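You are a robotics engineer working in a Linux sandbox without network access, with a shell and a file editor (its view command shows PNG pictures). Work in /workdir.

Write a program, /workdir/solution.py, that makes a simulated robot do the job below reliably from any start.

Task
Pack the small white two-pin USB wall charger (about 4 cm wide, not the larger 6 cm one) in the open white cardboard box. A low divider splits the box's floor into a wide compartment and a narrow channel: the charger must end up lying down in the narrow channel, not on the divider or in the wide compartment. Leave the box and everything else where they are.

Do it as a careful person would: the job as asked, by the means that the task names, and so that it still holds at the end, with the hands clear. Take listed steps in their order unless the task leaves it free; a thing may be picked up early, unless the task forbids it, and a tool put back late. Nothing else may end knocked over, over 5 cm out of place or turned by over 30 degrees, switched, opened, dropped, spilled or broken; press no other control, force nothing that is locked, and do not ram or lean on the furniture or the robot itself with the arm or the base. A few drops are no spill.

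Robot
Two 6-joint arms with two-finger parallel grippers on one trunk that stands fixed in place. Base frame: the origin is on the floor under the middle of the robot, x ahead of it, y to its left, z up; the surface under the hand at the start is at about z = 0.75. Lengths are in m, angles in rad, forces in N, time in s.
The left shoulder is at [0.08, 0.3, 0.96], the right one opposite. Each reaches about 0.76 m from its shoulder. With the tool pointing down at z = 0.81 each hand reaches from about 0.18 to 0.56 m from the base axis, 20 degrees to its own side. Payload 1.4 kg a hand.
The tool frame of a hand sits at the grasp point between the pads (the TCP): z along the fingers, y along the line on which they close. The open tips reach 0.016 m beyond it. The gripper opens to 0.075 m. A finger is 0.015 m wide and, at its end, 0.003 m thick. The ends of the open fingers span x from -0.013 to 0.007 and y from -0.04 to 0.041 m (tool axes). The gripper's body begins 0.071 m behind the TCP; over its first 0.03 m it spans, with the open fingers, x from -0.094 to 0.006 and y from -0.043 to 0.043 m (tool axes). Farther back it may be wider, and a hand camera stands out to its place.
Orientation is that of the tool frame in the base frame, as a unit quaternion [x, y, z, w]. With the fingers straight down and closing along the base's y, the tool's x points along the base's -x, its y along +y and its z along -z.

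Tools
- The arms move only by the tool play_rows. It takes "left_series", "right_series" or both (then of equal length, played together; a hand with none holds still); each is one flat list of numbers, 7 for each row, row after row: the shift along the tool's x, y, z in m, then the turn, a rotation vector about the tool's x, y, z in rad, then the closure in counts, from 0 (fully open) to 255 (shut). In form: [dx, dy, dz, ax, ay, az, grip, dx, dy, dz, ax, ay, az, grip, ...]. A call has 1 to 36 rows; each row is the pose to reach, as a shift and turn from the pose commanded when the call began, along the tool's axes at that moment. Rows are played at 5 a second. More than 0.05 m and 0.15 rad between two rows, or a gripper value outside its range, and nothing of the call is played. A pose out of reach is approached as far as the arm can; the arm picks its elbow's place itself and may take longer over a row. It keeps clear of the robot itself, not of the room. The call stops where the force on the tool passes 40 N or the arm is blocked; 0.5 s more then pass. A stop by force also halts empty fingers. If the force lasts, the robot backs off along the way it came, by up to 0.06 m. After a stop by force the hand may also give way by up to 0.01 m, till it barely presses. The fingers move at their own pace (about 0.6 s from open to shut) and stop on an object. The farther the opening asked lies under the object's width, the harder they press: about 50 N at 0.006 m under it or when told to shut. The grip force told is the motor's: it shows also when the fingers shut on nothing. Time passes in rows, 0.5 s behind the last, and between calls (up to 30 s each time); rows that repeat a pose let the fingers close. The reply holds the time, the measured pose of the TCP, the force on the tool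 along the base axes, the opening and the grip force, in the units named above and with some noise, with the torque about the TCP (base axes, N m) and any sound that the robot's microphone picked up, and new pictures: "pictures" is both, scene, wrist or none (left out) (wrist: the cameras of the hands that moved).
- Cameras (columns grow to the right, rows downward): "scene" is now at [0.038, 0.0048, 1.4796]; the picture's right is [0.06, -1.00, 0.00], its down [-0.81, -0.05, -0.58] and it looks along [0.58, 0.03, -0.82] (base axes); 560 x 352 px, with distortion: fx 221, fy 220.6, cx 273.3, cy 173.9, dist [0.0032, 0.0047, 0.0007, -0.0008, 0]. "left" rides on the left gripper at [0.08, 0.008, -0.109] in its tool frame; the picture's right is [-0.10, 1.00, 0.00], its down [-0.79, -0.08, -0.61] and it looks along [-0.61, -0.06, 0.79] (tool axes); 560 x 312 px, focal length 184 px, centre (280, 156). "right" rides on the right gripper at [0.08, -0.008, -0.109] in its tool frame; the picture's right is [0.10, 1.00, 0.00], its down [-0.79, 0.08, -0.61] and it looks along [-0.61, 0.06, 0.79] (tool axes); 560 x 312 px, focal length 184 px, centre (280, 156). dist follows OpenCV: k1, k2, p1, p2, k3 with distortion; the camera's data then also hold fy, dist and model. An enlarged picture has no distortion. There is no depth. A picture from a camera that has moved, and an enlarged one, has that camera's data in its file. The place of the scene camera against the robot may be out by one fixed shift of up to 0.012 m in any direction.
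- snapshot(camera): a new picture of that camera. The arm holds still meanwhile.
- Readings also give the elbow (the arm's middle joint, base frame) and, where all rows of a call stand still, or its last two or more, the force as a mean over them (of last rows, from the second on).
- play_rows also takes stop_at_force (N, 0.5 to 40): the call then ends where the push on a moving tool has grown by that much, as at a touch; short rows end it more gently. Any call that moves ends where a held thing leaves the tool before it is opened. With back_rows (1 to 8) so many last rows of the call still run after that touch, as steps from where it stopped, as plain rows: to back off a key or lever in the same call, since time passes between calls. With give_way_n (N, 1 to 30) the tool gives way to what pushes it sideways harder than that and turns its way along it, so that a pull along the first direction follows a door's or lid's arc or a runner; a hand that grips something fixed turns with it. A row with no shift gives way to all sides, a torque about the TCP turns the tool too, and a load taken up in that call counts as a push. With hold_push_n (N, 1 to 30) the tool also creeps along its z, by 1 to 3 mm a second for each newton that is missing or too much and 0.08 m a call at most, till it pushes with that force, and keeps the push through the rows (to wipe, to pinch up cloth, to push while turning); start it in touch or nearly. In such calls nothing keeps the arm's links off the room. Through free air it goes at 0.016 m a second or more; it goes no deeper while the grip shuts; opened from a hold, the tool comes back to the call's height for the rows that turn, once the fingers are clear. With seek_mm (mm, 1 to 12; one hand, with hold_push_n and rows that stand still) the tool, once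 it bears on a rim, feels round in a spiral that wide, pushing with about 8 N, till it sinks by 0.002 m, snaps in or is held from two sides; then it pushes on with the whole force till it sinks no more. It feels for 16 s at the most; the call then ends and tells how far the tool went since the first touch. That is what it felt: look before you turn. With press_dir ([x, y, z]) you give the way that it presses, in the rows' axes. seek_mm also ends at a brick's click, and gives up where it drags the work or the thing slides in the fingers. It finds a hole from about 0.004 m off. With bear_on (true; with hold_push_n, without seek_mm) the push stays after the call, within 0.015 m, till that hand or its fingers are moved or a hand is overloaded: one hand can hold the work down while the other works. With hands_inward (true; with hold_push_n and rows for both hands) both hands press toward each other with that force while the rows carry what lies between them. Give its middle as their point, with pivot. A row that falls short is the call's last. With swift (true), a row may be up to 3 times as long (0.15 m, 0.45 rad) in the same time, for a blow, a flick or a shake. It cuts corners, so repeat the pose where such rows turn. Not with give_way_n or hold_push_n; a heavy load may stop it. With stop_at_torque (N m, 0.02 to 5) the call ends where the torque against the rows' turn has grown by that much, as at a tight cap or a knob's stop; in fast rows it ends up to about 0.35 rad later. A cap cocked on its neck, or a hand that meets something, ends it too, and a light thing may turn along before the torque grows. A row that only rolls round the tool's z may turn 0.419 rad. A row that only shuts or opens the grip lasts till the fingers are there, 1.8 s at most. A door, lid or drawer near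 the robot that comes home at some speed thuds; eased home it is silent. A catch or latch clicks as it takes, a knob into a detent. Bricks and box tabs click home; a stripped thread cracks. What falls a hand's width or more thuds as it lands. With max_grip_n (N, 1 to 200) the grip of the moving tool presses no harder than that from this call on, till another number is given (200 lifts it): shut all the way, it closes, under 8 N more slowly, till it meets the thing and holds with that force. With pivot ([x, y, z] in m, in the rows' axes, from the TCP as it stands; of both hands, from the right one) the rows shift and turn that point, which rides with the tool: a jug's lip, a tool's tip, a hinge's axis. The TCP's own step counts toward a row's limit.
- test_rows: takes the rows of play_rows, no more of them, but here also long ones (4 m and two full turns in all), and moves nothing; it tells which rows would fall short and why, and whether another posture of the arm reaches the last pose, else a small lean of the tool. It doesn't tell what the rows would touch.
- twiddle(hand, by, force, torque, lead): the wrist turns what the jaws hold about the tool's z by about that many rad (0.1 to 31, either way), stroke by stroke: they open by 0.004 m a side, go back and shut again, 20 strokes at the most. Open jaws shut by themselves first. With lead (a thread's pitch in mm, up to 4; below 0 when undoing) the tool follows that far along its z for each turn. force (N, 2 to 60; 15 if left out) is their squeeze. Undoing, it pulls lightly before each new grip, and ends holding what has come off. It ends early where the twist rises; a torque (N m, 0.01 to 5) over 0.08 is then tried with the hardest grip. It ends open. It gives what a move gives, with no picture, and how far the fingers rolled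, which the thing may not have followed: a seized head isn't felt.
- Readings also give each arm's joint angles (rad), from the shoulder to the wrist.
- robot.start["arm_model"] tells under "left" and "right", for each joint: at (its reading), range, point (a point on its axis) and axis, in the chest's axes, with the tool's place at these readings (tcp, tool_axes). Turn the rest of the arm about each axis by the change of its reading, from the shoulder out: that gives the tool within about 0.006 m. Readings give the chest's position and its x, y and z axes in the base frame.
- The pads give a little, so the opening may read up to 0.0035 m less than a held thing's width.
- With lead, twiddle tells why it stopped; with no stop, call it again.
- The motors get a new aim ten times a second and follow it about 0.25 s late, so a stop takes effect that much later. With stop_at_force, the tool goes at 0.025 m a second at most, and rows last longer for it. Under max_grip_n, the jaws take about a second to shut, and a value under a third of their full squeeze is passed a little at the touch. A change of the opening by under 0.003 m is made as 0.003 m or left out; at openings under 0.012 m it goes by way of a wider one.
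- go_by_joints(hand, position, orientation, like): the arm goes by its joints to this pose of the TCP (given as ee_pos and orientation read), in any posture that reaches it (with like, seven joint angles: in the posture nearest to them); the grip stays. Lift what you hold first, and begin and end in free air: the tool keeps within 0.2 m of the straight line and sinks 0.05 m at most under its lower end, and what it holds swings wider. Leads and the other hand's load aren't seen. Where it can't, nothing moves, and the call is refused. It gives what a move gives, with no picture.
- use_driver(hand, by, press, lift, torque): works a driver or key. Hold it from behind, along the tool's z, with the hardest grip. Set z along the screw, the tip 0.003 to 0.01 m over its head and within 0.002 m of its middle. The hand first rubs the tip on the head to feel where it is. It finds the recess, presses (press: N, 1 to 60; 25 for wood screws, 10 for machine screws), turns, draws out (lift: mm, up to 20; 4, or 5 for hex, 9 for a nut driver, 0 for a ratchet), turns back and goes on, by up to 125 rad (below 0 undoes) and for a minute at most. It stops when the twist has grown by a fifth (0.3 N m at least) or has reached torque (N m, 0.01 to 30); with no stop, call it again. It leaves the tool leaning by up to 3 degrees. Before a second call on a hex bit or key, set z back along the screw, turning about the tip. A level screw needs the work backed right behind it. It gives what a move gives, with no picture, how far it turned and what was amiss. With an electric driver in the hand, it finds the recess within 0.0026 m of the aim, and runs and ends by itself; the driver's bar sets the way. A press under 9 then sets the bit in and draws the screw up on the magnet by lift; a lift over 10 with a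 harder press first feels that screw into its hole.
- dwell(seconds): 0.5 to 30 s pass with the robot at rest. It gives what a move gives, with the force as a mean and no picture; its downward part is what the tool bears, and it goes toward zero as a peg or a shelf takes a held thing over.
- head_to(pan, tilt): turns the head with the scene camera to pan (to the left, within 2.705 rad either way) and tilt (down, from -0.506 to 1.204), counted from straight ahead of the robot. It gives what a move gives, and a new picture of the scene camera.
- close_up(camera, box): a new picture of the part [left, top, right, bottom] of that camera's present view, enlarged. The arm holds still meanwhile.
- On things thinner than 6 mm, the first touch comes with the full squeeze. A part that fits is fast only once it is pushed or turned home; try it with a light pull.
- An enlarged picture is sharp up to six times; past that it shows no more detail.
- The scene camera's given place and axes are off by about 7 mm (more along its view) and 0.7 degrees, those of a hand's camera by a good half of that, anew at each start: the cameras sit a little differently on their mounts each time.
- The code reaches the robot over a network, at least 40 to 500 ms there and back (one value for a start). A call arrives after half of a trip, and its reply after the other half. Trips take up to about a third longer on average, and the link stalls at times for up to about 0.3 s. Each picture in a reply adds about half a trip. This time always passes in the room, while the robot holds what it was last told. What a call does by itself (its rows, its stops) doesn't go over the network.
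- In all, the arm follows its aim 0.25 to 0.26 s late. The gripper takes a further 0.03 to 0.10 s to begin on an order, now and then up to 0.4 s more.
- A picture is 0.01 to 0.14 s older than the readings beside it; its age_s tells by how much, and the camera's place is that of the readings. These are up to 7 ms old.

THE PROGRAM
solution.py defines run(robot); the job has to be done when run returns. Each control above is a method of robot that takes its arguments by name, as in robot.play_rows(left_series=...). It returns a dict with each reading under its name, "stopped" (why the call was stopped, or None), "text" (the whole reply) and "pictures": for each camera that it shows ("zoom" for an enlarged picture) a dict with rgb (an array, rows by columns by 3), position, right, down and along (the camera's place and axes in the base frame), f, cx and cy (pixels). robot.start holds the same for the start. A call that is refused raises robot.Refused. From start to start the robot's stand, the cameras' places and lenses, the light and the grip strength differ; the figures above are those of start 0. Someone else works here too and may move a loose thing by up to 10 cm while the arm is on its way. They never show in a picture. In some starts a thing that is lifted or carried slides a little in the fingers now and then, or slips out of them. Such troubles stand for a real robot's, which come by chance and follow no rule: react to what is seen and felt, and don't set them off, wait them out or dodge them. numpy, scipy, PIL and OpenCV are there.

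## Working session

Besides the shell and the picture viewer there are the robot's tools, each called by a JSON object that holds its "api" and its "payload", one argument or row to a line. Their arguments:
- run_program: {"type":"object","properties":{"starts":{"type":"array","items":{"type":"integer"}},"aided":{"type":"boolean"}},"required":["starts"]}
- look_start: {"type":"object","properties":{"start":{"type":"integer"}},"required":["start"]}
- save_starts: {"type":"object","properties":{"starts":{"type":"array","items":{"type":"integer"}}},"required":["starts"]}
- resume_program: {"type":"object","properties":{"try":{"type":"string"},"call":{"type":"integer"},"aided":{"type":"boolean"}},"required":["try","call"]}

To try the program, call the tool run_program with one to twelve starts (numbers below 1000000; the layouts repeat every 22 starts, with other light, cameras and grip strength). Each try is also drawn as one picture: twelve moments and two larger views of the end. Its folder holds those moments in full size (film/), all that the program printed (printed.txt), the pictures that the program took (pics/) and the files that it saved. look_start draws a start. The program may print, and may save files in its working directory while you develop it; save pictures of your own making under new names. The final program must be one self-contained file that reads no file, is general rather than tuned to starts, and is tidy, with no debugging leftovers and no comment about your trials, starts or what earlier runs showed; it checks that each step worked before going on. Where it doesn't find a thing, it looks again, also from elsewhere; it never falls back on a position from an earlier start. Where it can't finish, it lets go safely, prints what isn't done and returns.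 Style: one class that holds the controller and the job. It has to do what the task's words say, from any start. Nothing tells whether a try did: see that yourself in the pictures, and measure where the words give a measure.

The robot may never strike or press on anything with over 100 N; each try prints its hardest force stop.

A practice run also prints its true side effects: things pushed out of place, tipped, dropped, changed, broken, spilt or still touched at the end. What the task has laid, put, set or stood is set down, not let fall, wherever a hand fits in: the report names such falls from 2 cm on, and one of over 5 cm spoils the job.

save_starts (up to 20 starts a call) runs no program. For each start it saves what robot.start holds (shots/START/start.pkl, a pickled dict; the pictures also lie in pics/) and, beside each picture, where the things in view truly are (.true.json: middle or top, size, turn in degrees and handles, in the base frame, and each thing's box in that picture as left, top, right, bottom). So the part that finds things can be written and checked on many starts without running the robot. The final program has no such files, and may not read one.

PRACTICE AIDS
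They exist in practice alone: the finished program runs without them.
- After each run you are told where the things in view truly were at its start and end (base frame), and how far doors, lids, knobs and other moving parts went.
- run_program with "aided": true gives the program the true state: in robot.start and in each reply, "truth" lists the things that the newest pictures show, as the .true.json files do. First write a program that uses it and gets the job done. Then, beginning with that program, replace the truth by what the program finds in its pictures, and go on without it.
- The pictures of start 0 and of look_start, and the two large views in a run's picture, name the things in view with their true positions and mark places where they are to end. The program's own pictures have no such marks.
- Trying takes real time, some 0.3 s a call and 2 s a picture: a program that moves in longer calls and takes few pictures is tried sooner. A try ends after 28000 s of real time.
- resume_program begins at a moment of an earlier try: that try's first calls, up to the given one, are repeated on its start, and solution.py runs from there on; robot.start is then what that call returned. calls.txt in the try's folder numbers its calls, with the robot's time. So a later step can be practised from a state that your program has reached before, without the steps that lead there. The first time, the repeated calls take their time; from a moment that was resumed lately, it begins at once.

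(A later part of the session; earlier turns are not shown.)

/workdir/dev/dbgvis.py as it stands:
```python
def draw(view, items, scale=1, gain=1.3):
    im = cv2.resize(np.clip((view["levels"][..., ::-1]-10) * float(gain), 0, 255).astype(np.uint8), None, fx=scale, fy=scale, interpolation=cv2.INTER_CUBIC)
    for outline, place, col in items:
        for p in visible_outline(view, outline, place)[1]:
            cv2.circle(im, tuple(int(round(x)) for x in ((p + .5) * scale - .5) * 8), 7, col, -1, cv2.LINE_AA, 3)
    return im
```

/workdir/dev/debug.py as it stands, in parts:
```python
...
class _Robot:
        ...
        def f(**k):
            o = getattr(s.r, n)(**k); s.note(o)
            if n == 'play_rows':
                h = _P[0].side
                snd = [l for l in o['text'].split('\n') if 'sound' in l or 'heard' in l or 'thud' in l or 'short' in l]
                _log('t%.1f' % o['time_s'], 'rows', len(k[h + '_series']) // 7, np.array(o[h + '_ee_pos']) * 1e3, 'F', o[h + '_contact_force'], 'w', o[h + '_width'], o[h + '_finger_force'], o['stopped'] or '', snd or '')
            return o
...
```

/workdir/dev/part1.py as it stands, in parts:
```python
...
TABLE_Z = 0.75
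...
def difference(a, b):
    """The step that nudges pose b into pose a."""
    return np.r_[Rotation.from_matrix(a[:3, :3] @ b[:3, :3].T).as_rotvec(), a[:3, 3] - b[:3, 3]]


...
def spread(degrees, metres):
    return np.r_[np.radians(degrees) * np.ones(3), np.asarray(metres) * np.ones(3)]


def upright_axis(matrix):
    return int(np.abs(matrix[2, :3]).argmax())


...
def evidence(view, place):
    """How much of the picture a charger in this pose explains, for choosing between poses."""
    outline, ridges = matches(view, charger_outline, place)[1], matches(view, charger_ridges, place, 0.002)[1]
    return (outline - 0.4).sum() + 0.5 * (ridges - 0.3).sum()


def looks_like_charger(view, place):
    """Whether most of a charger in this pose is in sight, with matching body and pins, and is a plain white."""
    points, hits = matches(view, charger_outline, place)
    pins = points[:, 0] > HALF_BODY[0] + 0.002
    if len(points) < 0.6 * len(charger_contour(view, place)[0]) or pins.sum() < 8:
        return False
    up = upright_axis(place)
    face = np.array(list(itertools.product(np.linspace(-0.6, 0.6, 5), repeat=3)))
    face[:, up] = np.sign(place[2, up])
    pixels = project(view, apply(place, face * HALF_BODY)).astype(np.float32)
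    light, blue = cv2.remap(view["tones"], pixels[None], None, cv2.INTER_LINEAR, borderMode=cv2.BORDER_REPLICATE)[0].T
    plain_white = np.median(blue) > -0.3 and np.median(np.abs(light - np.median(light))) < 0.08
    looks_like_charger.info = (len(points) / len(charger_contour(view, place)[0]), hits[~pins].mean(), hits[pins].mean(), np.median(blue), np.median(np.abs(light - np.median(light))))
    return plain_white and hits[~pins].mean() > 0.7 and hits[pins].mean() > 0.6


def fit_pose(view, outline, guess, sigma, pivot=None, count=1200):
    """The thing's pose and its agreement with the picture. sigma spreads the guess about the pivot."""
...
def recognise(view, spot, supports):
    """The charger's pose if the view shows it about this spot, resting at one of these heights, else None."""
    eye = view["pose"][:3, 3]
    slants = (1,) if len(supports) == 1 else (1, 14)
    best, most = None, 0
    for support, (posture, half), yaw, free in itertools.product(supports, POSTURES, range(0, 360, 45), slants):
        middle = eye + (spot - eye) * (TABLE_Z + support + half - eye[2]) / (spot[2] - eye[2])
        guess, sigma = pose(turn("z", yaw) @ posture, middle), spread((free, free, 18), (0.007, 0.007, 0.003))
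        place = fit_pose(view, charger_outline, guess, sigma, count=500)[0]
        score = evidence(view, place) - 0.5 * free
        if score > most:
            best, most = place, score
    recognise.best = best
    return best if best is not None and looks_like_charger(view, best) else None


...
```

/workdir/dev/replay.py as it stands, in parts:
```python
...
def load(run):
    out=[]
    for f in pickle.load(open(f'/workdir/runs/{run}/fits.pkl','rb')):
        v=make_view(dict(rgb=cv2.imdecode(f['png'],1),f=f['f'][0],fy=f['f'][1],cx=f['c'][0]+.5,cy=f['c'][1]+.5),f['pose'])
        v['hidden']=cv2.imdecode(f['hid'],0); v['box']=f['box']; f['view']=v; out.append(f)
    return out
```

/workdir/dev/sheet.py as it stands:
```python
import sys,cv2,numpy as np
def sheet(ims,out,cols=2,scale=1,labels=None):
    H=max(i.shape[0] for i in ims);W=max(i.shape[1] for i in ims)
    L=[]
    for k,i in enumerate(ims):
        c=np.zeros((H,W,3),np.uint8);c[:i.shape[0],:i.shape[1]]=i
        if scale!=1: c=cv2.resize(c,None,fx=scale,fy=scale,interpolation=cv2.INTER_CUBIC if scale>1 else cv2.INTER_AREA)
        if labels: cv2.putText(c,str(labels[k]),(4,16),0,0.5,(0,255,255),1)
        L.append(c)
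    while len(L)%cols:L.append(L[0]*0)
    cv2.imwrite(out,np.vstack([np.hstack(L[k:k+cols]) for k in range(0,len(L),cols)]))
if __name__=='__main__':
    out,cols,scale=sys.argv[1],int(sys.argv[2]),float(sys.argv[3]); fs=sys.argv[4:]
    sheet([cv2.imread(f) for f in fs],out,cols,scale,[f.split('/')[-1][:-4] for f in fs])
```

```bash
cd /workdir && cat dev/part2.py
```

```text
# ---------------------------------------------------------------- the job

class ChargerPacker:
    """Controls the arms and does the job. A step that fails raises RuntimeError, and the next round starts afresh."""

    ROUNDS = 10

    def __init__(self, robot):
        self.robot = robot
        self.readings = robot.start
        self.scene = robot.start["pictures"]["scene"]
        self.head_fix = np.eye(4)  # corrects the scene camera's given pose
        self.homes = {side: pose(position=(-0.06, 0, 0)) @ self.reading(side) for side in SIDES}
        self.eyes = {side: self.locate_eye(side) for side in SIDES}
        self.aims = {side: self.reading(side) for side in SIDES}  # the tool poses last commanded
        self.side = "right"  # the working arm
        self.closure = 0
        self.skew = np.eye(3)  # turns the tool's orientation as read into the true one
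        self.sag = 0.0  # how much lower the tool is than it is read
        self.box = None
        self.held = None  # the charger's pose in the tool frame while it is gripped

    def run(self):
        done = any(self.try_to(self.advance) for _ in range(self.ROUNDS))
        if done:
            print("The charger lies in the narrow channel.")
            return
        for way_to_let_go in (self.lay_on_table, self.lay_on_table, self.lower_and_release):
            if self.held is not None:
                self.try_to(way_to_let_go)
        self.try_to(self.stand_clear)
        print("Not done: the charger was not seen lying in the narrow channel.")

    def try_to(self, step):
        try:
            return step()
        except (RuntimeError, self.robot.Refused) as trouble:
            print(f"A step failed: {trouble}")
            return False

    def advance(self):
        """Sees how things stand and takes the next steps. True once the charger is packed and the hands are clear."""
        if self.held is None:
            self.stand_clear()
        else:
            self.travel(self.overhead(self.tool, held=self.held))
        self.find_box()
        if self.held is None:
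            self.use_arm(self.packing_arm())
            charger = self.find_charger()
            if self.is_packed(charger):
                self.stand_clear()
                return True
            self.pick(charger, self.choose_grip(charger))
        else:
            self.sight_load()
        if self.packing_turn() is None:
            self.lay_on_table()
            return False
        return self.confirm(self.pack())

    # ------------------------------------------------------------ the arms' geometry

    def reading(self, side):
        return pose(Rotation.from_quat(self.readings[f"{side}_orientation"]).as_matrix(),
                    self.readings[f"{side}_ee_pos"])

    def joints(self, side):
        return np.delete(self.readings[f"{side}_joint angles"], 2)

    @property
    def tool(self):
        reading = self.reading(self.side)
        return pose(self.skew @ reading[:3, :3], reading[:3, 3] - (0, 0, self.sag))

    @property
    def opening(self):
        return self.readings[f"{self.side}_width"]

    @property
    def idle_side(self):
        return SIDES[self.side == SIDES[0]]

    def chain(self, joints, side):
        """The tool's pose as it would be read at these joint angles, the joints' places, and the Jacobian."""
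        model = self.robot.start["arm_model"][side]
        frame = pose(np.transpose(self.readings["chest axes"]), self.readings["chest position"])
        pivots, axes = np.zeros((2, 6, 3))
        for row, k in enumerate((0, 1, 3, 4, 5, 6)):
            point, axis = np.array(model["point"][k]), np.array(model["axis"][k])
            pivots[row], axes[row] = apply(frame, point), frame[:3, :3] @ axis
            rotation = spin(axis * (joints[row] - model["at"][k]))
            frame = frame @ pose(rotation, point - rotation @ point)
        place = frame @ pose(np.transpose(model["tool_axes"]), model["tcp"])
        u, _, vt = np.linalg.svd(place[:3, :3])
        return pose(u @ vt, place[:3, 3]), pivots, np.vstack([axes.T, np.cross(axes, place[:3, 3] - pivots).T])

    def shoulder(self, side):
        return self.chain(self.joints(side), side)[1][1]

    def solve(self, target, seed=None, spare=0.0):
        """Joint angles for a true tool pose, or None. With spare at 1 they leave room for corrections."""
        wanted = pose(self.skew.T @ target[:3, :3], target[:3, 3] + (0, 0, self.sag))
        low, high = np.delete(self.robot.start["arm_model"][self.side]["range"], 2, axis=0).T
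        low[2] = STRAIGHT_ELBOW + 0.03 + 0.32 * spare
        joints = np.delete(self.robot.start[f"{self.side}_joint angles"], 2) if seed is None else seed
        for _ in range(20):
            place, _, slopes = self.chain(joints, self.side)
            error = difference(wanted, place)
            step = np.linalg.solve(slopes.T @ slopes + 1e-6 * np.eye(6), slopes.T @ error)
            free = joints + step / max(2 * np.abs(step).max(), 1)
            joints = np.clip(free, low + 0.08 * spare, high - 0.08 * spare)
            if np.abs(error).max() < 2e-4 and np.allclose(free, joints):
                return joints
        return None

    def arm_balls(self, joints, side):
        """Balls (x, y, z, radius) that cover an arm from the shoulder to the gripper's body."""
        place, pivots, _ = self.chain(joints, side)
        if side == self.side:
            place[:3, :3] = self.skew @ place[:3, :3]
        links = np.vstack([np.linspace(pivots[1], pivots[2], 7), np.linspace(pivots[2], pivots[3], 7), pivots[4:]])
        balls = np.vstack([np.column_stack([links, np.full(len(links), 0.042)]),
                           np.column_stack([apply(place, HAND_BALLS[:, :3]), HAND_BALLS[:, 3]])])
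        return balls - (0, 0, self.sag, 0)

    def clearance(self, places, opening=None, held=None, spare=0.0):
        """The least room that arm, hand and load have over these tool poses; -1 if one is out of reach."""
        tips = np.vstack(finger_solids(self.opening if opening is None else opening))
        if held is not None:
            tips = np.vstack([tips, apply(held, CHARGER_POINTS[::3])])
        idle = self.arm_balls(self.joints(self.idle_side), self.idle_side)
        joints, least = None, np.inf
        for place in places:
            joints = self.solve(place, joints, spare)
            if joints is None:
                return -1.0
            balls = np.vstack([self.arm_balls(joints, self.side), np.pad(apply(place, tips), ((0, 0), (0, 1)))])
            in_box = apply(inverse(self.box), balls[:, :3])
            low = np.minimum(distance_to(INSERTS, in_box), in_box[:, 2]) + LOW_ALLOWANCE
            other = (np.linalg.norm(balls[:, None, :3] - idle[:, :3], axis=2) - idle[:, 3]).min(1) - 0.02
            least = min(least, (np.min([distance_to(WALLS, in_box), low, other], axis=0) - balls[:, 3]).min())
        return least

    def over_box(self, point):
        return bool(np.all(np.abs(apply(inverse(self.box), point)[:2]) < (BOX_X, BOX_Y)))

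    def overhead(self, place, opening=None, held=None):
        """The pose above the box's rim that has the freest straight way down to this one."""
        outward = place[:3, 3] - self.shoulder(self.side)
        inward = (self.box[:3, 3] - place[:3, 3]) * (1, 1, 0)
        aside = inward / max(np.linalg.norm(inward), 0.03) * (1 if self.over_box(place[:3, 3]) else -1)
        rise = (0, 0, max(TABLE_Z + CRUISE - place[2, 3], 0))
        enough = min(0.015, self.clearance([place], opening, held) - 0.003)
        best, most = lifted(place, HOVER), -np.inf
        for lean, shift, way in itertools.product(range(0, 45, 5), (0.02, 0, 0.05), ((1, 0, 0), outward)):
            hinge = np.cross(way, (0, 0, 1))
            above = nudged(place, np.r_[hinge / np.linalg.norm(hinge) * np.radians(lean), rise + shift * aside])
            if self.solve(above, spare=0.8) is not None:
                room = self.clearance(between(place, above, 0.02, 0.1), opening, held)
                if room >= enough:
                    return above
                if room > most:
                    best, most = above, room
        return best

    def is_free(self, stops):
        """Whether the way through these poses is in reach and, away from its ends, well clear of the box."""
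        path = stops[:1] + [place for a, b in zip(stops, stops[1:]) for place in between(a, b, 0.02, 0.1)]
        room = np.array([self.clearance([place], held=self.held) for place in path])
        ramp = 0.004 * np.arange(-1, len(path) - 1)
        return room.min() > -0.02 and np.all(room >= np.minimum(room[0] + ramp, room[-1] + ramp[::-1]).clip(max=0.025))

    # ------------------------------------------------------------ moving

    def play(self, aims, **options):
        """Commands these tool poses one after the other, with the present closure."""
        rows = [row for a, b in zip([self.aims[self.side]] + aims, aims) for row in between(a, b, 0.048, 0.135)]
        for first in range(0, len(rows), 30):
            chunk = rows[first:first + 30]
            steps = [difference(inverse(self.aims[self.side]) @ row, np.eye(4)) for row in chunk]
            series = [float(value) for step in steps for value in (*step[3:], *step[:3], self.closure)]
            self.readings = self.robot.play_rows(**{f"{self.side}_series": series}, **options)
            stopped = self.readings["stopped"]
            self.aims[self.side] = self.reading(self.side) if stopped else chunk[-1]
            if self.held is not None and self.opening < 0.015:
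                self.held = None
                raise RuntimeError("the charger has left the fingers")
            if stopped:
                raise RuntimeError(f"the arm stopped ({stopped})")

    def aim_past(self, joints, step):
        """The pose to command so that joints which have just made this step end at these angles despite friction."""
        return self.chain(joints + JOINT_PLAY * np.clip(step / 0.002, -1, 1), self.side)[0]

    def move(self, stops, pace=0.034):
        """Moves the tool straight through these true poses, by at most pace a row."""
        path = [place for a, b in zip([self.tool] + stops, stops) for place in between(a, b, pace, 0.11)]
        last = difference(([self.tool] + path)[-2], path[-1])
        if np.linalg.norm(last[3:]) > 0.012:
            path.insert(-1, nudged(path[-1], 0.3 * last))
        joints, aims = self.joints(self.side), []
        for place in path:
            before, joints = joints, self.solve(place, joints)
            if joints is None:
                raise RuntimeError("a pose is out of reach")
            aims.append(self.aim_past(joints, joints - before))
        self.play(aims)
        if np.linalg.norm(difference(path[-1], self.tool)[3:]) > 0.025:
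            self.aims[self.side] = self.reading(self.side)
            raise RuntimeError("the arm fell short of its goal")

    def settle(self, goal):
        """Moves gently to a nearby pose. The last millimetres are made without the shoulder, which moves in jerks."""
        if np.abs(difference(goal, self.tool) / spread(3, 0.007)).max() > 1:
            self.move([goal], pace=0.012)
        scale = spread(1, 0.0005)
        for _ in range(3):
            error = difference(goal, self.tool)
            if np.abs(error / spread(2, 0.001)).max() < 1:
                break
            joints = self.joints(self.side)
            slopes = self.chain(joints, self.side)[2] * (1, 0, 1, 1, 1, 1)
            step = np.linalg.lstsq(slopes / scale[:, None], error / scale, rcond=None)[0]
            self.play([self.aim_past(joints + step, step)])

    def travel(self, goal):
        """Goes to a pose, over the box's rim where the straight way is not free."""
        start = self.tool
        if self.is_free([start, goal]):
            return self.move([goal])
        up, over = self.overhead(start, held=self.held), self.overhead(goal, held=self.held)
        unwound = self.overhead(self.homes[self.side])
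        for crossing in ([up, goal], [start, over], [up, over], [up, unwound, over]):
            if self.is_free(crossing):
                return self.move([stop for stop in crossing if stop is not start and stop is not goal] + [goal])
        raise RuntimeError("there is no free way for the hand")

    def set_opening(self, opening):
        self.closure = round(255 * (1 - min(opening, MAX_OPENING) / MAX_OPENING))
        self.play([self.aims[self.side]] * 2)

    def stand_clear(self):
        if np.linalg.norm(difference(self.homes[self.side], self.tool)[3:]) > 0.07:
            self.travel(self.homes[self.side])
        if self.closure and self.held is None:
            self.set_opening(MAX_OPENING)

    def use_arm(self, side):
        if side != self.side:
            self.stand_clear()
            self.side, self.skew, self.sag = side, np.eye(3), 0.0

    def packing_arm(self):
        """The arm on the wide compartment's side, from which the fingers can lean into the channel."""
        return min(SIDES, key=lambda side: apply(inverse(self.box), self.shoulder(side))[1])

    # ------------------------------------------------------------ looking

    def locate_eye(self, side):
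        """A hand camera's pose in its tool frame, corrected by the outline of the fingers in its picture."""
        picture = self.robot.start["pictures"][side]
        given = inverse(self.reading(side)) @ camera_pose(picture)
        tool, share = fit_pose(make_view(picture, np.eye(4)), finger_outline(self.readings[f"{side}_width"]),
                               inverse(given), spread(0.25, (0.003, 0.003, 0.005)), pivot=np.zeros(3))
        return inverse(tool) if share > 0.6 else given

    def view_of(self, camera, picture):
        """A picture made ready for fitting, with the robot's own parts masked."""
        if camera == "scene":
            view = make_view(picture, self.head_fix @ camera_pose(picture))
            for side in SIDES:
                hide(view, self.reading(side), finger_solids(self.readings[f"{side}_width"]))
                for *centre, radius in self.arm_balls(self.joints(side), side):
                    hide(view, pose(view["pose"][:3, :3], centre), [(radius + 0.012) * CIRCLE])
        else:
            view = make_view(picture, self.tool @ self.eyes[camera])
            hide(view, self.tool, finger_solids(self.opening) + [PALM])
        view["box"] = self.box
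        return view

    def snapshot(self, camera):
        return self.view_of(camera, self.robot.snapshot(camera=camera)["pictures"][camera])

    def close_up(self, camera, centre, radius=0.06):
        """An enlarged view of the ball round this point."""
        wide = self.view_of(camera, self.scene if camera == "scene" else self.robot.start["pictures"][camera])
        size = np.array(wide["hidden"].shape[::-1])
        depth = max(apply(inverse(wide["pose"]), centre)[2], 0.05)
        half = size / 2 * np.clip(2 * radius * wide["f"][1] / depth / size[1], 1 / 6, 1)
        middle = np.clip(project(wide, centre), half, size - half)
        frame = [int(round(value)) for value in (*(middle - half), *(middle + half))]
        return self.view_of(camera, self.robot.close_up(camera=camera, box=frame)["pictures"]["zoom"])

    def turn_head(self, pan, tilt):
        self.readings = self.robot.head_to(pan=pan, tilt=tilt)
        self.scene = self.readings["pictures"]["scene"]
        return self.view_of("scene", self.scene)

    def find_box(self):
        """Locates the box with the scene camera. That it stands level on the table corrects the camera's pose."""
        for pan, tilt in HEAD_TURNS:
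            view = self.turn_head(pan, tilt)
            for guess in ([] if self.box is None else [self.box]) + rim_candidates(view):
                fits = [fit_pose(view, box_outline, guess @ pose(turn("z", yaw)), spread((1, 1, 2), 0.014))
                        for yaw in (0, 180)]
                seen, share = max(fits, key=lambda fit: fit[1])
                if share > 0.78:
                    self.box = lifted(levelled(seen), TABLE_Z - seen[2, 3])
                    self.head_fix = self.box @ inverse(seen) @ self.head_fix
                    return
        raise RuntimeError("the box was not found")

    def recognise(self, camera, spot):
        """The charger's pose if an enlarged picture shows it at this spot, else None."""
        view = self.close_up(camera, spot)
        best, most = None, 0.0
        for (posture, height), yaw in itertools.product(POSTURES, range(0, 360, 45)):
            guess = pose(turn("z", yaw) @ posture, (*spot[:2], TABLE_Z + height))
            place, share = fit_pose(view, charger_outline, guess, spread((1, 1, 18), (0.006, 0.006, 0.002)), count=500)
            evidence = (share - 0.5) * len(visible_outline(view, charger_outline, place)[0])
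            if share > 0.72 and evidence > most:
                best, most = place, evidence
        return best

    def find_charger(self):
        for pan, tilt in HEAD_TURNS:
            spots = [spot for spot in pale_spots(self.turn_head(pan, tilt)) if self.within_reach(spot)]
            for spot in spots[:4]:
                charger = self.recognise("scene", spot)
                if charger is not None:
                    return charger
        raise RuntimeError("the charger was not found")

    def within_reach(self, point):
        return point[0] > 0.18 and any(np.linalg.norm(point - self.shoulder(side)) < 0.7 for side in SIDES)

    def correct_tool(self, seen, rotation, height):
        """Puts it down to the readings where a thing is seen off its known rotation and height. Gives its pose."""
        in_tool = inverse(self.tool) @ seen
        self.skew = rotation @ seen[:3, :3].T @ self.skew
        self.sag += (self.tool @ in_tool)[2, 3] - height
        return self.tool @ in_tool

    def sight_box(self, sigma):
        """Locates the box against the hand with the hand's camera, and gives that view."""
        view = self.snapshot(self.side)
        if self.held is not None:
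            hide(view, self.tool @ self.held, CHARGER)
        for widening in (1, 2):
            seen, share = fit_pose(view, box_outline, self.box, sigma * widening, self.tool[:3, 3], 1200 * widening)
            if share > 0.62:
                self.box = self.correct_tool(seen, self.box[:3, :3], TABLE_Z)
                return {**view, "pose": self.tool @ self.eyes[self.side], "box": self.box}
        raise RuntimeError("the box is not where it was")

    def sight_charger(self, guess, sigma, camera=None):
        """Locates the charger near the guess, with the hand's camera unless another is named."""
        view = self.close_up(camera or self.side, guess[:3, 3])
        fits = [fit_pose(view, charger_outline, guess, sigma)]
        if fits[0][1] < 0.6:
            fits.append(fit_pose(view, charger_outline, guess, sigma + spread(8, 0.006), count=3000))
        seen, share = max(fits, key=lambda fit: fit[1])
        if share < 0.6:
            raise RuntimeError("the charger is not where it was")
        return seen

    def sight_load(self):
        self.held = inverse(self.tool) @ self.sight_charger(self.tool @ self.held, spread(4, 0.003))

    def is_packed(self, charger):
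        """Whether the charger lies flat on the box's floor with its middle in the channel."""
        inside = inverse(self.box) @ charger
        x, y, z = inside[:3, 3]
        return (upright_axis(inside) == 2 and slant(inside) < LEANING and abs(x) < IN_X
                and abs(y - np.mean(CHANNEL_Y)) < 0.009 and z < FLOOR + HALF_BODY[2] + 0.005)

    def confirm(self, charger):
        """Checks the charger's pose as the hand saw it, and that it is still there once the hand has stood clear."""
        if not self.is_packed(charger):
            raise RuntimeError("the charger does not lie flat in the channel")
        inside = inverse(self.box) @ charger
        self.stand_clear()
        self.find_box()
        return self.is_packed(self.sight_charger(self.box @ inside, spread(1, (0.004, 0.004, 0.001)), "scene"))

    # ------------------------------------------------------------ handling the charger

    def room_for(self, grasp, width):
        """The hand's room at this pose and on its way up from there, opened for this width."""
        opening = width + FINGER_ROOM
        room = self.clearance([grasp, lifted(grasp, 0.03)], opening, spare=1)
        if room > 0:
            room = min(room, self.clearance(between(grasp, self.overhead(grasp, opening), 0.02, 0.1), opening))
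        return room

    def choose_grip(self, charger):
        """A grip from which the charger can be packed or, failing that, the roomiest one of either arm."""
        up = upright_axis(charger)
        if up == 2:
            for lean, tilt, sign in itertools.product((0, 8, -8), PACKING_TILTS, (1, -1)):
                grip = grip_pose(charger, 0, sign, tilt, lean)
                if self.room_for(charger @ grip, grip_width(grip)) > 0.011:
                    return grip
        axes = (1, 0) if up == 2 else (2,) if up == 1 else (2, 1)
        grips = [grip_pose(charger, across, sign, tilt, lean) for lean, across, tilt, sign
                 in itertools.product((0, 12, -12), axes, (15, 0, 30, 45, -15, -30), (1, -1))]
        for side in (self.side, self.idle_side):
            self.use_arm(side)
            rooms = [min(self.room_for(charger @ grip, grip_width(grip)), 0.012) for grip in grips]
            if max(rooms) > 0.004:
                return grips[int(np.argmax(rooms))]
        raise RuntimeError("there is no room to grip the charger")

    def pick(self, charger, grip):
        """Closes in on the charger step by step, looking again at each, grips it and lifts it a little."""
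        width = grip_width(grip)
        self.set_opening(width + FINGER_ROOM)
        self.travel(lifted(charger @ grip, HOVER))
        seen = self.sight_charger(charger, spread(3.5, 0.009))
        seen = self.correct_tool(seen, levelled(seen)[:3, :3], TABLE_Z + HALF_BODY[upright_axis(seen)])
        self.box[:2, 3] += np.clip(seen[:2, 3] - charger[:2, 3], -0.02, 0.02)
        charger = seen
        for height, tolerance in ((0.02, 0.003), (0, 0.002)):
            for _ in range(4):
                self.settle(lifted(resting(charger) @ grip, height))
                charger = self.sight_charger(resting(charger), spread(1.5, 0.003))
                miss = difference(lifted(resting(charger) @ grip, height), self.tool)
                if np.linalg.norm(miss[3:]) < tolerance and abs(miss[2]) < np.radians(2.5):
                    break
            if np.linalg.norm(miss[3:]) > 2 * tolerance:
                raise RuntimeError("the fingers did not line up with the charger")
        self.set_opening(0)
        if abs(self.opening - width) > 0.006:
            self.set_opening(width + FINGER_ROOM)
            raise RuntimeError("the fingers missed the charger")
        self.held = inverse(self.tool) @ charger
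        self.move([lifted(self.tool, 0.015)], pace=0.008)
        self.sight_load()

    def release(self):
        """Opens the fingers and gives the charger's last pose in them."""
        charger, self.held = self.tool @ self.held, None
        self.set_opening(self.opening + FINGER_ROOM)
        return charger

    def lay_on_table(self):
        raise RuntimeError("todo")

    def lower_and_release(self):
        raise RuntimeError("todo")

    def packing_pose(self, rotation, height, gap=LOWERING_GAP):
        """The tool pose that holds the charger at the recess, so high over the floor and so far from the divider."""
        body = CHARGER[0] @ rotation.T
        position = (np.mean(RECESS_X), CHANNEL_Y[0] + gap - body[:, 1].min(), FLOOR + height - body[:, 2].min())
        return self.box @ pose(rotation, position) @ inverse(self.held)

    def packing_turn(self, kept=None):
        """The flattest turn of the held charger, in the box's frame, at which it can be set into the channel."""
        def room(rotation, spare):
            places = [self.packing_pose(rotation, height) for height in (0, ABOVE_INSERTS)]
            return self.clearance(places, self.opening + FINGER_ROOM, spare=spare)

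        if abs(self.held[1, 0]) < 0.9:
            return None
        if kept is not None and room(kept, 0.6) > 0.007:
            return kept
        flat = max((turn("xz", angles) for angles in itertools.product((0, 180), repeat=2)),
                   key=lambda rotation: (rotation @ self.held[2, :3]) @ (0, 1, -1))
        for roll, pitch in itertools.product((0, 7, -7, 14, -14), range(0, 21, 2)):
            rotation = turn("xy", (roll, -np.sign(self.box[0, 0]) * pitch)) @ flat
            if room(rotation, 1) > 0.011:
                return rotation
        return None

    def plan_packing(self, kept=None):
        """The charger's turn, the tool's pose just over the channel, and its pose above the box's rim."""
        rotation = self.packing_turn(kept)
        if rotation is None:
            raise RuntimeError("the charger sits badly in the fingers")
        low = self.packing_pose(rotation, ABOVE_INSERTS)
        return rotation, low, self.overhead(low, held=self.held)

    def pack(self):
        """Lowers the held charger into the channel, lets go and gives the pose in which it is then seen."""
        self.travel(self.plan_packing()[2])
        self.sight_box(spread(3, 0.012))
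        rotation, low, entry = self.plan_packing()
        self.move([entry, nudged(low, 0.3 * difference(entry, low))], pace=0.025)
        for _ in range(6):
            self.sight_box(spread(1.2, 0.004))
            self.sight_load()
            rotation, low, entry = self.plan_packing(rotation)
            miss = difference(low @ self.held, self.tool @ self.held)
            if np.abs(miss / spread(3, (0.003, 0.0017, 0.006))).max() < 1:
                break
            self.settle(low)
        else:
            raise RuntimeError("the charger did not line up with the channel")
        self.move([self.packing_pose(rotation, 0.006)], pace=0.007)
        self.sight_box(spread(1, 0.003))
        bottom = self.packing_pose(rotation, 0.0005, gap=0.0015)
        if np.linalg.norm(difference(bottom, self.tool)[3:]) > 0.014:
            raise RuntimeError("the charger did not go down into the channel")
        self.settle(bottom)
        charger = self.release()
        self.move([lifted(self.tool, 0.02), nudged(low, 0.3 * difference(entry, low))], pace=0.012)
        self.sight_box(spread(1.5, 0.005))
        return self.sight_charger(levelled(charger), spread(3, 0.003))


def run(robot):
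    ChargerPacker(robot).run()
```

```bash
cd /workdir && sed -n 243,290p dev/part1.py; cat dev/replay.py dev/t_rec.py dev/debug.py dev/dbgvis.py dev/sc_data.py
```

```text
def in_sight(view, pixels):
    height, width = view["hidden"].shape
    inside = np.all((pixels >= 3) & (pixels <= (width - 4, height - 4)), axis=-1)
    cells = np.clip(np.rint(pixels), 0, (width - 1, height - 1)).astype(int)
    return inside & (view["hidden"][cells[..., 1], cells[..., 0]] == 0)


def hide(view, place, solids, margin=4):
    """Marks the pixels that these convex solids cover as not to be used."""
    for solid in solids:
        hull = cv2.convexHull(np.rint(project(view, apply(place, solid))).astype(np.int32))
        cv2.fillConvexPoly(view["hidden"], hull, 1)
        cv2.polylines(view["hidden"], [hull], True, 1, 2 * margin)


# An outline function gives points on a thing's visible edges and the edges' directions there,
# both in the thing's frame, and which of the points lie in dark creases.

def charger_contour(view, place):
    """Evenly spaced points all round the charger as the camera sees it, and the contour's directions there."""
    eye = apply(inverse(place), view["pose"][:3, 3])
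    flat = [project(view, apply(place, solid)).astype(np.float32) for solid in CHARGER]
    orders = [cv2.convexHull(pixels, returnPoints=False)[:, 0] for pixels in flat]
    near_pin, far_pin = (1, 2) if eye[1] > 0 else (2, 1)
    spacing = CONTOUR_STEP * view["f"][0] / max(apply(inverse(view["pose"]), place[:3, 3])[2], 0.02)
    points, directions, in_front = [], [], []
    for k in (near_pin, far_pin, 0) if eye[0] > HALF_BODY[0] else (0, near_pin, far_pin):
        loop = np.r_[orders[k], orders[k][0]]
        run = np.r_[0, np.cumsum(np.linalg.norm(np.diff(flat[k][loop], axis=0), axis=1))]
        at = np.interp(np.arange(0, min(run[-1], 400 * spacing), spacing), run, np.arange(len(loop)))
        side = np.minimum(at.astype(int), len(loop) - 2)
        along = CHARGER[k][loop[side + 1]] - CHARGER[k][loop[side]]
        found = CHARGER[k][loop[side]] + along * (at - side)[:, None]
        free = np.array([all(cv2.pointPolygonTest(hull, tuple(pixel), True) < -1 for hull in in_front)
                         for pixel in project(view, apply(place, found))], bool)
        points.append(found[free])
        directions.append(along[free])
        in_front.append(flat[k][orders[k]])
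    return np.vstack(points), np.vstack(directions)


def clear_of_box(view, place, points, directions):
    into_box = inverse(view["box"])
    seen = ~behind_box(apply(into_box, view["pose"][:3, 3]), apply(into_box @ place, points))
    return points[seen], directions[seen], np.zeros(seen.sum(), bool)

import sys,pickle,time
sys.path.insert(0,'/workdir/dev')
exec(open('/workdir/dev/part1.py').read()); exec(open('/workdir/dev/dbgvis.py').read())
from sheet import sheet
np.set_printoptions(precision=2,suppress=True,linewidth=200)
def load(run):
    out=[]
    for f in pickle.load(open(f'/workdir/runs/{run}/fits.pkl','rb')):
        v=make_view(dict(rgb=cv2.imdecode(f['png'],1),f=f['f'][0],fy=f['f'][1],cx=f['c'][0]+.5,cy=f['c'][1]+.5),f['pose'])
        v['hidden']=cv2.imdecode(f['hid'],0); v['box']=f['box']; f['view']=v; out.append(f)
    return out
exec(open('/workdir/dev/replay.py').read())
ims=[]
for s in (12,14,15,16,17,18):
    F=load(f'012_start{s}')[-4:]
    for w,z in (F[:2],F[2:]):
        v={**w['view'],'pose':z['view']['pose']}; box=z['box']
        spots=busy_spots(v,box); tp=project(v,z['guess'][:3,3])
        print(s,'spots px off',[int(np.linalg.norm(project(v,k)-tp)) for k in spots[:5]])
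        for k in spots[:3]:
            if not in_sight(z['view'],project(z['view'],k)): continue
            t=time.time(); looks_like_charger.info=None; r=recognise(z['view'],k,(FLOOR,INSERT_TOP)); b=recognise.best
            if b is None: continue
            print('   ',r is not None,np.array(looks_like_charger.info),'ev %.0f'%evidence(z['view'],b),(apply(b,(.0095,0,0))-z['guess'][:3,3])*1e3,'slant %.0f'%slant(b),'%.0fs'%(time.time()-t))
            ims.append(draw(z['view'],[(charger_outline,b,(0,0,255) if r is None else (0,255,0)),(charger_ridges,b,(255,0,0))]))
sheet(ims,'/tmp/s.png',4,.8)


import pickle, time as _time
np.set_printoptions(precision=1, suppress=True, linewidth=200)
_LOG = open('dbg.txt', 'w'); _N = [0]; _FITS = []; _J = []; _P = [None]; _TR = {}
def _log(*a): print(*a, file=_LOG, flush=True)
_fit = fit_pose
def _fmt(d): return '%s%s' % (np.degrees(d[:3]), d[3:] * 1e3)
def fit_pose(view, outline, guess, sigma, pivot=None, count=1200):
    place, share = _fit(view, outline, guess, sigma, pivot, count)
    name = outline.__name__[:3].strip('<')
    if 'id' not in view:
        _N[0] += 1; view['id'] = _N[0]; view['best'] = {}
    if share > view['best'].get(name, -1):
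        view['best'][name] = share
        im = draw(view, [(outline, place, (0, 0, 255))]); cv2.putText(im, '%.2f' % share, (500, 16), 0, .5, (0, 255, 255))
        cv2.imwrite('fit%03d_%s.jpg' % (view['id'], name), im)
        _FITS[:] = [f for f in _FITS if (f['id'], f['name']) != (view['id'], name)]
        _FITS.append(dict(id=view['id'], name=name, png=cv2.imencode('.png', (view['levels'] - 10).astype(np.uint8))[1], hid=cv2.imencode('.png', view['hidden'])[1], pose=view['pose'], f=view['f'], c=view['c'], box=view.get('box'), guess=guess, sigma=sigma, pivot=pivot, place=place, share=share, truth=dict(_TR)))
    if count >= 1200:
        extra = ''
        if name == 'cha':
            r = inverse(view['box']) @ place
            extra = 'inbox %s %s' % (r[:3, 3] * 1e3, Rotation.from_matrix(r[:3, :3]).as_euler('xyz', degrees=True)) + _truth()
        _log('  fit', view['id'], name, '%.2f' % share, _fmt(difference(place, guess)), extra)
    return place, share
def _truth():
    if 'small USB charger' not in _TR: return ''
    c, b = _TR['small USB charger'], _TR['white box']
    P = pose(turn('z', c['yaw'] - 90) @ turn('y', 90 - c['tilt']), c['centre']) @ pose(None, [-.0095, 0, 0])
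    r = inverse(pose(turn('z', b['yaw'] + 90), np.subtract(b['centre'], (0, 0, .075)))) @ P
    return ' TRUE %s yaw %.0f tilt %d z%s' % (r[:3, 3] * 1e3, c['yaw'] - b['yaw'], c['tilt'], c['foot_top_z'])
class _Robot:
    def __init__(s, r): s.r = r; s.start = r.start; s.Refused = r.Refused; s.note(r.start)
    def note(s, o):
        for t in o.get('truth') or []: _TR[t['name']] = t
    def __getattr__(s, n):
        def f(**k):
            o = getattr(s.r, n)(**k); s.note(o)
            if n == 'play_rows':
                h = _P[0].side
                snd = [l for l in o['text'].split('\n') if 'sound' in l or 'heard' in l or 'thud' in l or 'short' in l]
                _log('t%.1f' % o['time_s'], 'rows', len(k[h + '_series']) // 7, np.array(o[h + '_ee_pos']) * 1e3, 'F', o[h + '_contact_force'], 'w', o[h + '_width'], o[h + '_finger_force'], o['stopped'] or '', snd or '')
            return o
        return f
def _wrap(name):
    f = getattr(ChargerPacker, name)
    def g(self, *a, **k):
        t = _time.process_time()
        if name not in ('move', 'settle'): _log('>', name)
        try: r = f(self, *a, **k)
        except Exception as e: _log('!!', name, repr(e)); raise
        if name == 'move': _log('    miss', _fmt(difference(self.tool, a[0][-1])))
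        elif name == 'settle': _log('    settled', _fmt(difference(self.tool, a[0])))
        elif _time.process_time() - t > 4: _log('<', name, 'cpu %.1f' % (_time.process_time() - t))
        return r
    setattr(ChargerPacker, name, g)
for _n in ('move', 'settle', 'travel', 'confirm', 'pick', 'pack', 'find_box', 'find_charger', 'stand_clear', 'choose_grip', 'lay_on_table', 'topple'):
    if hasattr(ChargerPacker, _n): _wrap(_n)
def run(robot):
    _P[0] = ChargerPacker(_Robot(robot))
    try:
        if '_setup' in globals(): _setup(_P[0])
        _P[0].run()
    finally: pickle.dump(_FITS, open('fits.pkl', 'wb')); pickle.dump(_J, open('joints.pkl', 'wb'))
def draw(view, items, scale=1, gain=1.3):
    im = cv2.resize(np.clip((view["levels"][..., ::-1]-10) * float(gain), 0, 255).astype(np.uint8), None, fx=scale, fy=scale, interpolation=cv2.INTER_CUBIC)
    for outline, place, col in items:
        for p in visible_outline(view, outline, place)[1]:
            cv2.circle(im, tuple(int(round(x)) for x in ((p + .5) * scale - .5) * 8), 7, col, -1, cv2.LINE_AA, 3)
    return im


def _setup(p):
    rng = np.random.default_rng(int(p.robot.start['pictures']['scene']['rgb'].sum()))
    def pack():
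        e = p.plan_packing()[2]
        e = pose(position=(rng.uniform(-.06, 0), rng.uniform(-.10, .02), -.01)) @ e
        p.travel(e); p.release(); p.set_opening(MAX_OPENING)
        for y in (0.04, -0.07):
            p.travel(p.overhead(p.box @ pose(turn("xz", (180, -90)), (0, y, CRUISE))))
            p.sight_box(spread(3, 0.012))
            c, b = _TR['small USB charger'], _TR['white box']
            r = apply(inverse(pose(turn('z', b['yaw'] + 90), np.subtract(b['centre'], (0, 0, .075)))), c['centre'])
            g = p.box @ pose(position=r)
            fit_pose(p.close_up(p.side, g[:3, 3]), charger_outline, g, spread(.1, .0001))
        return True
    p.pack = pack; p.confirm = lambda c: True
```

```bash
cd /workdir && ls runs; cat > dev/t_rec2.py <<'E'
exec(open('/workdir/dev/replay.py').read())
import glob,os
ims=[]
jobs=[(os.path.basename(d),None) for d in sorted(glob.glob('/workdir/runs/011_*'))]+[('010_start9',(18,19,26))]
if len(sys.argv)>1: jobs=jobs[int(sys.argv[1])::2]
for run,ids in jobs:
    F=load(run)
    sel=[f for f in F if f['name']=='cha' and (f['id'] in ids if ids else True)]
    if not ids: sel=sel[:1]
    for z in sel:
        spot=np.r_[z['guess'][:2,3],TABLE_Z+.016]
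        t=time.time(); looks_like_charger.info=None; r=recognise(z['view'],spot,(0,)); b=recognise.best
        if b is None: print(run,z['id'],None); continue
        print(run,z['id'],r is not None,np.array(looks_like_charger.info),'ev %.0f'%evidence(z['view'],b),difference(b,z['place'])[3:]*1e3,'up',upright_axis(b),'%.0fs'%(time.time()-t),flush=True)
        ims.append(draw(z['view'],[(charger_outline,b,(0,0,255) if r is None else (0,255,0)),(charger_ridges,b,(255,0,0))]))
sheet(ims,'/tmp/s%s.png'%sys.argv[1],3,.8)
E
export OMP_NUM_THREADS=1; python3 dev/t_rec2.py 0 & python3 dev/t_rec2.py 1; wait
```

```text
003_start2
004_start2
005_start2
006_start1
006_start2
006_start3
007_start2
008_start2
009_start0
009_start1
009_start13
009_start3
009_start4
009_start5
010_start0
010_start10
010_start11
010_start4
010_start6
010_start7
010_start8
010_start9
011_start100
011_start101
011_start102
011_start103
011_start104
011_start105
011_start106
011_start107
012_start12
012_start14
012_start15
012_start16
012_start17
012_start18
011_start100 4 True [ 1.    0.97  0.65 -0.11  0.02] ev 98 [-1.2   0.    2.41] up 2 2s
011_start101 4 True [1.   0.98 0.72 0.01 0.02] ev 99 [-1.05 -0.17  2.08] up 2 2s
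011_start103 4 False [ 1.    0.99  0.53 -0.1   0.01] ev 96 [-0.77 -0.11  1.69] up 2 2s
011_start102 4 False [ 1.    0.98  0.56 -0.13  0.01] ev 97 [-1.38 -0.12  2.7 ] up 2 2s
011_start105 4 True [1.   0.97 0.93 0.09 0.03] ev 119 [-0.56 -0.    1.3 ] up 2 2s
011_start104 4 True [1.   1.   0.61 0.   0.02] ev 104 [-0.99  0.01  2.12] up 2 2s
011_start107 4 True [ 1.    0.97  0.67 -0.08  0.02] ev 99 [-0.74 -0.03  1.73] up 2 2s
011_start106 4 True [ 1.    0.97  0.63 -0.06  0.03] ev 101 [-1.19  0.01  2.59] up 2 2s
010_start9 18 False None ev 23 [ 9.24  1.64 -6.6 ] up 2 2s
010_start9 19 False [ 1.    0.61  0.68 -0.36  0.13] ev 45 [-10.4   -0.64 -11.36] up 2 2s
010_start9 26 False None ev 34 [17.17 -0.67  2.28] up 2 2s
```

View /tmp/s0.png

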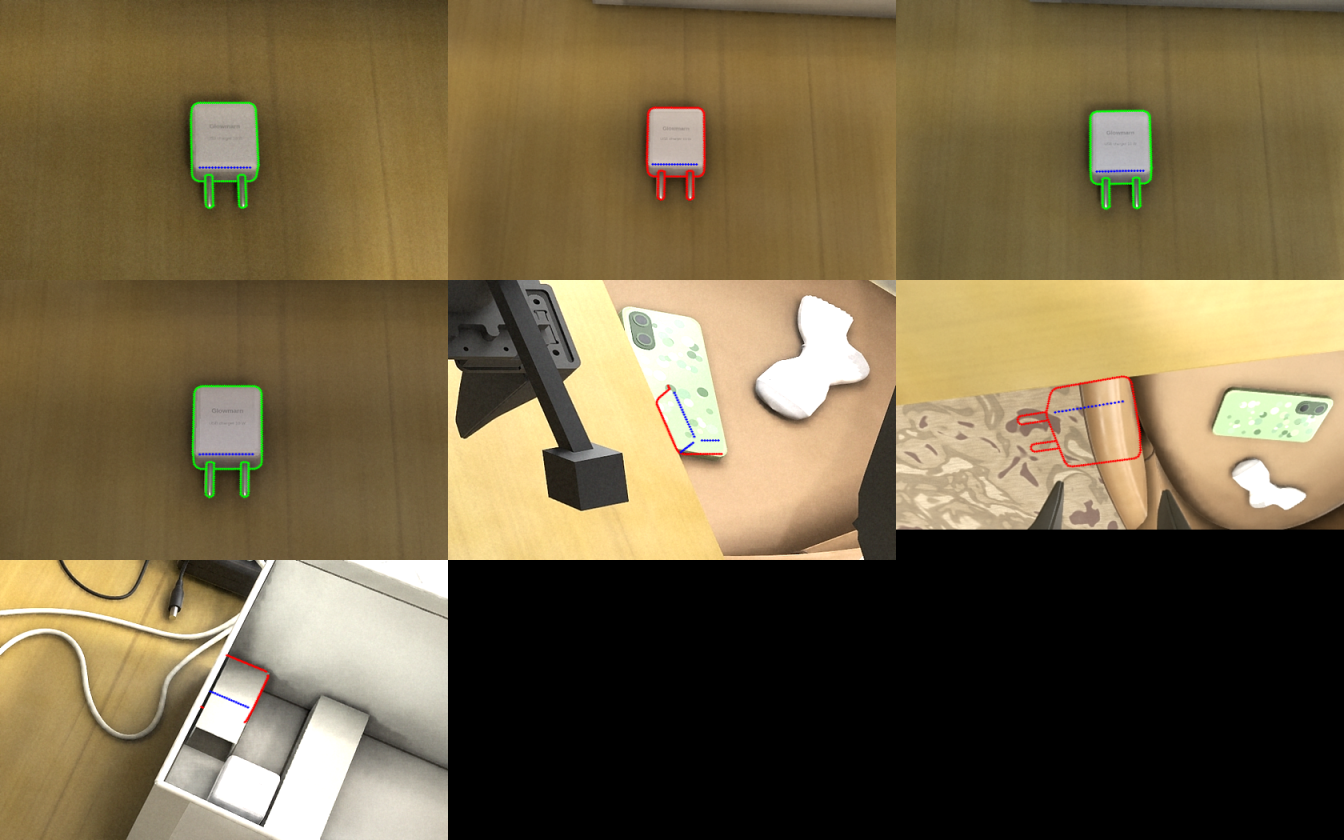

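```bash
cd /workdir && export OMP_NUM_THREADS=1; python3 dev/t_rec.py
```

```text
12 spots px off [10, 50, 62, 53, 67]
    True [1.   0.99 0.91 0.12 0.02] ev 126 [ 0.85 -0.36  1.2 ] slant 5 8s
    False [1.   0.71 0.   0.12 0.02] ev 28 [ 8.82 -5.26 39.56] slant 2 7s
12 spots px off [8, 85, 70, 120, 113]
    True [1.   1.   0.83 0.13 0.02] ev 117 [ 0.44 -2.31  3.57] slant 1 8s
14 spots px off [15, 53, 13, 72, 39]
    True [1.   1.   0.8  0.03 0.01] ev 118 [ 0.32 -1.82  3.12] slant 0 7s
    False None ev 62 [-63.42 -13.96 -16.19] slant 0 7s
    True [1.   1.   0.8  0.03 0.01] ev 118 [ 0.31 -1.71  2.91] slant 0 7s
14 spots px off [122, 122, 50, 23, 31]
    False None ev 23 [-55.52 -71.77  -0.91] slant 0 6s
15 spots px off [18, 62, 92, 131, 89]
    False [0.75 0.99 0.51 0.1  0.01] ev 69 [-0.11 -0.32  1.88] slant 0 7s
15 spots px off [11, 19, 65, 105, 55]
    True [1.   0.98 0.78 0.1  0.01] ev 116 [-0.45 -0.09  3.58] slant 0 8s
    True [1.   0.98 0.8  0.1  0.01] ev 117 [-0.44 -0.1   3.63] slant 0 7s
16 spots px off [4, 16, 20, 67, 48]
    True [1.   0.98 0.97 0.06 0.01] ev 123 [-0.3  -0.99  2.05] slant 0 7s
    True [1.   0.98 0.92 0.06 0.01] ev 119 [-0.32 -1.13  2.22] slant 0 7s
    False [0.79 0.77 0.54 0.05 0.01] ev 41 [0.32 1.39 1.19] slant 0 7s
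16 spots px off [15, 102, 98, 3, 53]
    True [0.98 1.   0.86 0.05 0.01] ev 112 [ 0.31 -0.72  1.88] slant 0 7s
17 spots px off [11, 33, 81, 64, 72]
    True [1.   0.99 0.86 0.07 0.04] ev 123 [ 0.88 -0.76  1.13] slant 0 8s
    False [1.   0.54 0.51 0.05 0.16] ev 32 [48.21 16.66 -5.57] slant 0 8s
17 spots px off [5, 22, 63, 109, 116]
    True [1.   1.   0.94 0.09 0.05] ev 125 [ 0.57 -3.8   3.03] slant 0 8s
    True [1.   1.   0.9  0.09 0.05] ev 123 [ 0.79 -3.44  2.37] slant 0 7s
18 spots px off [17, 24, 58, 63, 28]
    True [1.   1.   0.86 0.04 0.01] ev 123 [-0.17 -0.07  0.95] slant 0 7s
    True [1.   1.   0.86 0.04 0.01] ev 122 [-0.15 -0.06  0.93] slant 0 7s
    False None ev 11 [-54.43 -54.19  -0.49] slant 0 6s
18 spots px off [105, 103, 51, 44, 19]
```

```bash
cd /workdir && python3 - <<'E'
import re
p=open('dev/part1.py').read()
p=re.sub(r"    looks_like_charger.info = .*\n","",p)
p=p.replace("    recognise.best = best\n","")
p=p.replace("hits[~pins].mean() > 0.7 and hits[pins].mean() > 0.6","hits[~pins].mean() > 0.83 and hits[pins].mean() > 0.33")
p=p.replace("""    slants = (1,) if len(supports) == 1 else (1, 14)
""","")
p=p.replace("range(0, 360, 45), slants):","range(0, 360, 45), (1, 14)):")
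open('dev/part1.py','w').write(p)
E
cat > dev/t_wide.py <<'E'
exec(open('/workdir/dev/replay.py').read())
import glob,os
runs=[os.path.basename(d) for d in sorted(glob.glob('/workdir/runs/011_*')+glob.glob('/workdir/runs/010_*'))][int(sys.argv[1])::2]
for run in runs:
    F=[f for f in load(run) if f['name']=='cha'][1:]
    out=[]
    for z in F:
        if abs(z['sigma'][2]-np.radians(18))<1e-6: continue
        v=z['view']; s=z['sigma']
        if s[0]>np.radians(8.5): s=s-spread(8,.006)
        a,sa=fit_pose(v,charger_outline,z['guess'],s); b,sb=fit_pose(v,charger_outline,z['guess'],s+spread(8,.006),count=3000)
        d=difference(a,b); ea,eb=evidence(v,a),evidence(v,b)
        out.append('%d:%.2f/%.0f%+.0f(%.0f°%.0f)'%(z['id'],sa,ea,eb-ea,np.degrees(np.linalg.norm(d[:3])),1e3*np.linalg.norm(d[3:])))
    print(run,' '.join(out),flush=True)
E
export OMP_NUM_THREADS=1; python3 dev/t_wide.py 0 & python3 dev/t_wide.py 1; wait
```

```text
010_start10 5:0.86/93+1(1°0) 6:0.96/102+0(0°0) 7:0.97/90-2(0°0) 8:0.94/78+2(0°0) 9:0.98/80-1(0°0) 12:0.82/64+0(0°0) 14:0.86/65-0(0°0) 16:0.84/63+2(0°0) 19:0.85/61+5(31°13) 21:0.84/73+6(4°1)
010_start0 5:0.96/113-0(0°0) 6:0.97/109+0(0°0) 7:0.99/95-1(0°0) 8:0.97/80-0(0°0) 11:0.85/64+1(15°5) 13:0.82/56+14(17°5) 15:0.82/56+13(17°5) 17:0.86/61-3(9°2) 20:0.88/62+1(11°5) 23:0.85/57-20(13°3) 25:0.89/64+4(19°5) 27:0.86/61-1(1°0) 29:0.90/66-2(8°2) 32:0.86/54-35(32°17) 34:0.86/60-18(16°2)
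010_start4 5:0.97/124+0(0°0) 6:0.98/110-2(0°0) 7:0.96/89-2(0°0) 8:0.96/81+0(0°0) 11:0.85/68-4(1°0) 13:0.75/55-3(0°1) 15:0.79/59-1(0°0) 17:0.81/56+17(19°5) 19:0.85/61+25(18°5) 22:0.95/67-36(27°14) 24:0.71/41+11(8°4)
010_start11 5:0.94/96-10(2°0) 6:0.97/100-4(0°0) 7:0.91/77-4(0°0) 8:0.92/70+0(0°0) 11:0.89/76-5(3°5) 13:0.95/82-22(22°7) 16:0.96/74-8(32°16) 18:0.80/53+3(5°5)
010_start7 5:0.97/118+3(0°0) 6:0.99/109-0(0°0) 7:0.95/89-0(0°0) 8:1.00/88-0(0°1) 11:0.88/71+1(0°0) 13:0.90/72-1(0°0) 15:0.91/73+0(0°0) 18:0.82/62-4(26°13) 20:0.90/70+2(12°2)
010_start6 5:0.96/114+0(0°0) 6:0.96/107+2(0°0) 7:0.97/92+1(0°0) 8:0.96/85+0(0°0) 11:0.99/91-1(0°0) 13:0.92/82-8(12°3) 16:0.94/71+0(0°0) 18:0.78/49+3(19°3)
010_start9 5:0.97/117-0(0°0) 6:0.96/106-2(0°0) 7:0.97/85+1(0°0) 8:0.94/74-2(0°0) 11:0.92/77+0(0°0) 13:0.95/80-25(16°7) 16:0.82/64+7(26°12) 19:0.69/38+11(13°3) 20:0.44/3+14(3°19)
010_start8 5:0.96/108+1(0°0) 6:0.98/106+0(0°0) 7:0.94/88-0(0°0) 8:0.91/79+3(0°0) 9:0.99/84+0(0°0) 12:0.93/73-2(0°0) 14:0.94/80+3(0°0) 16:0.94/81+0(0°0) 18:0.92/78-18(25°7) 21:0.83/52-12(31°15) 23:0.82/53-5(20°3)
011_start101 5:0.84/91-4(0°0) 6:0.95/102-0(0°0) 7:0.96/84+3(0°0) 8:0.97/83-2(0°0) 11:0.88/71-2(0°0) 13:0.91/77+0(0°0) 15:0.95/82-1(0°0) 18:0.94/71-7(32°11) 20:0.87/66-2(8°1)
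011_start100 5:0.94/113+1(0°0) 6:0.97/105-1(0°0) 7:0.95/91+0(0°0) 8:0.98/85+0(0°0) 11:0.89/67-1(2°1) 13:0.96/86-2(0°0) 16:0.89/62+2(29°13) 18:0.86/60-6(19°5)
011_start103 5:0.99/124-34(1°0) 6:0.95/101-2(0°0) 7:0.95/87+2(1°1) 8:0.94/77+0(0°0) 11:0.87/71+0(0°0) 13:0.87/73+0(0°0) 15:0.82/65-2(0°0) 18:0.91/71-12(36°12) 20:0.82/54-7(19°3)
011_start102 5:0.97/119+0(0°0) 6:0.99/106-0(0°0) 7:0.99/94-1(0°0) 8:0.98/82-0(0°0) 11:0.88/67+7(6°11) 13:0.92/73-9(12°3) 16:0.97/62-5(30°12) 18:0.79/54-12(13°2)
011_start104 5:0.98/124+0(0°0) 6:0.97/108-1(0°0) 7:0.95/91+0(0°0) 8:0.96/82+0(0°0) 11:0.90/75+0(0°0) 13:0.85/68-3(11°11) 16:0.86/64-16(34°14) 18:0.66/45+24(10°4)
011_start105 5:0.86/92-4(0°0) 6:0.97/108-3(0°0) 7:0.95/85-1(0°0) 8:0.87/73+1(0°0) 9:0.88/78+5(1°2) 10:0.94/78+0(0°0) 13:0.98/86+1(0°0) 15:0.85/68-7(14°4) 18:0.93/70+2(32°15) 20:0.91/66+1(16°2)
011_start106 5:0.83/94-1(0°0) 6:0.98/111+0(0°0) 7:0.97/94+0(0°0) 8:0.95/81+0(0°0) 11:0.97/86-1(0°0) 13:0.94/81-12(12°3) 15:0.95/83-13(12°3) 18:0.80/55-13(14°3) 20:0.89/68-3(4°3)
011_start107 5:0.96/120-1(0°0) 6:0.98/110-0(0°0) 7:0.97/91-1(0°0) 8:1.00/84+0(0°0) 11:0.88/72-1(0°0) 13:0.92/78-20(40°8) 16:0.89/64-13(42°11) 18:0.80/66+19(3°4)
```

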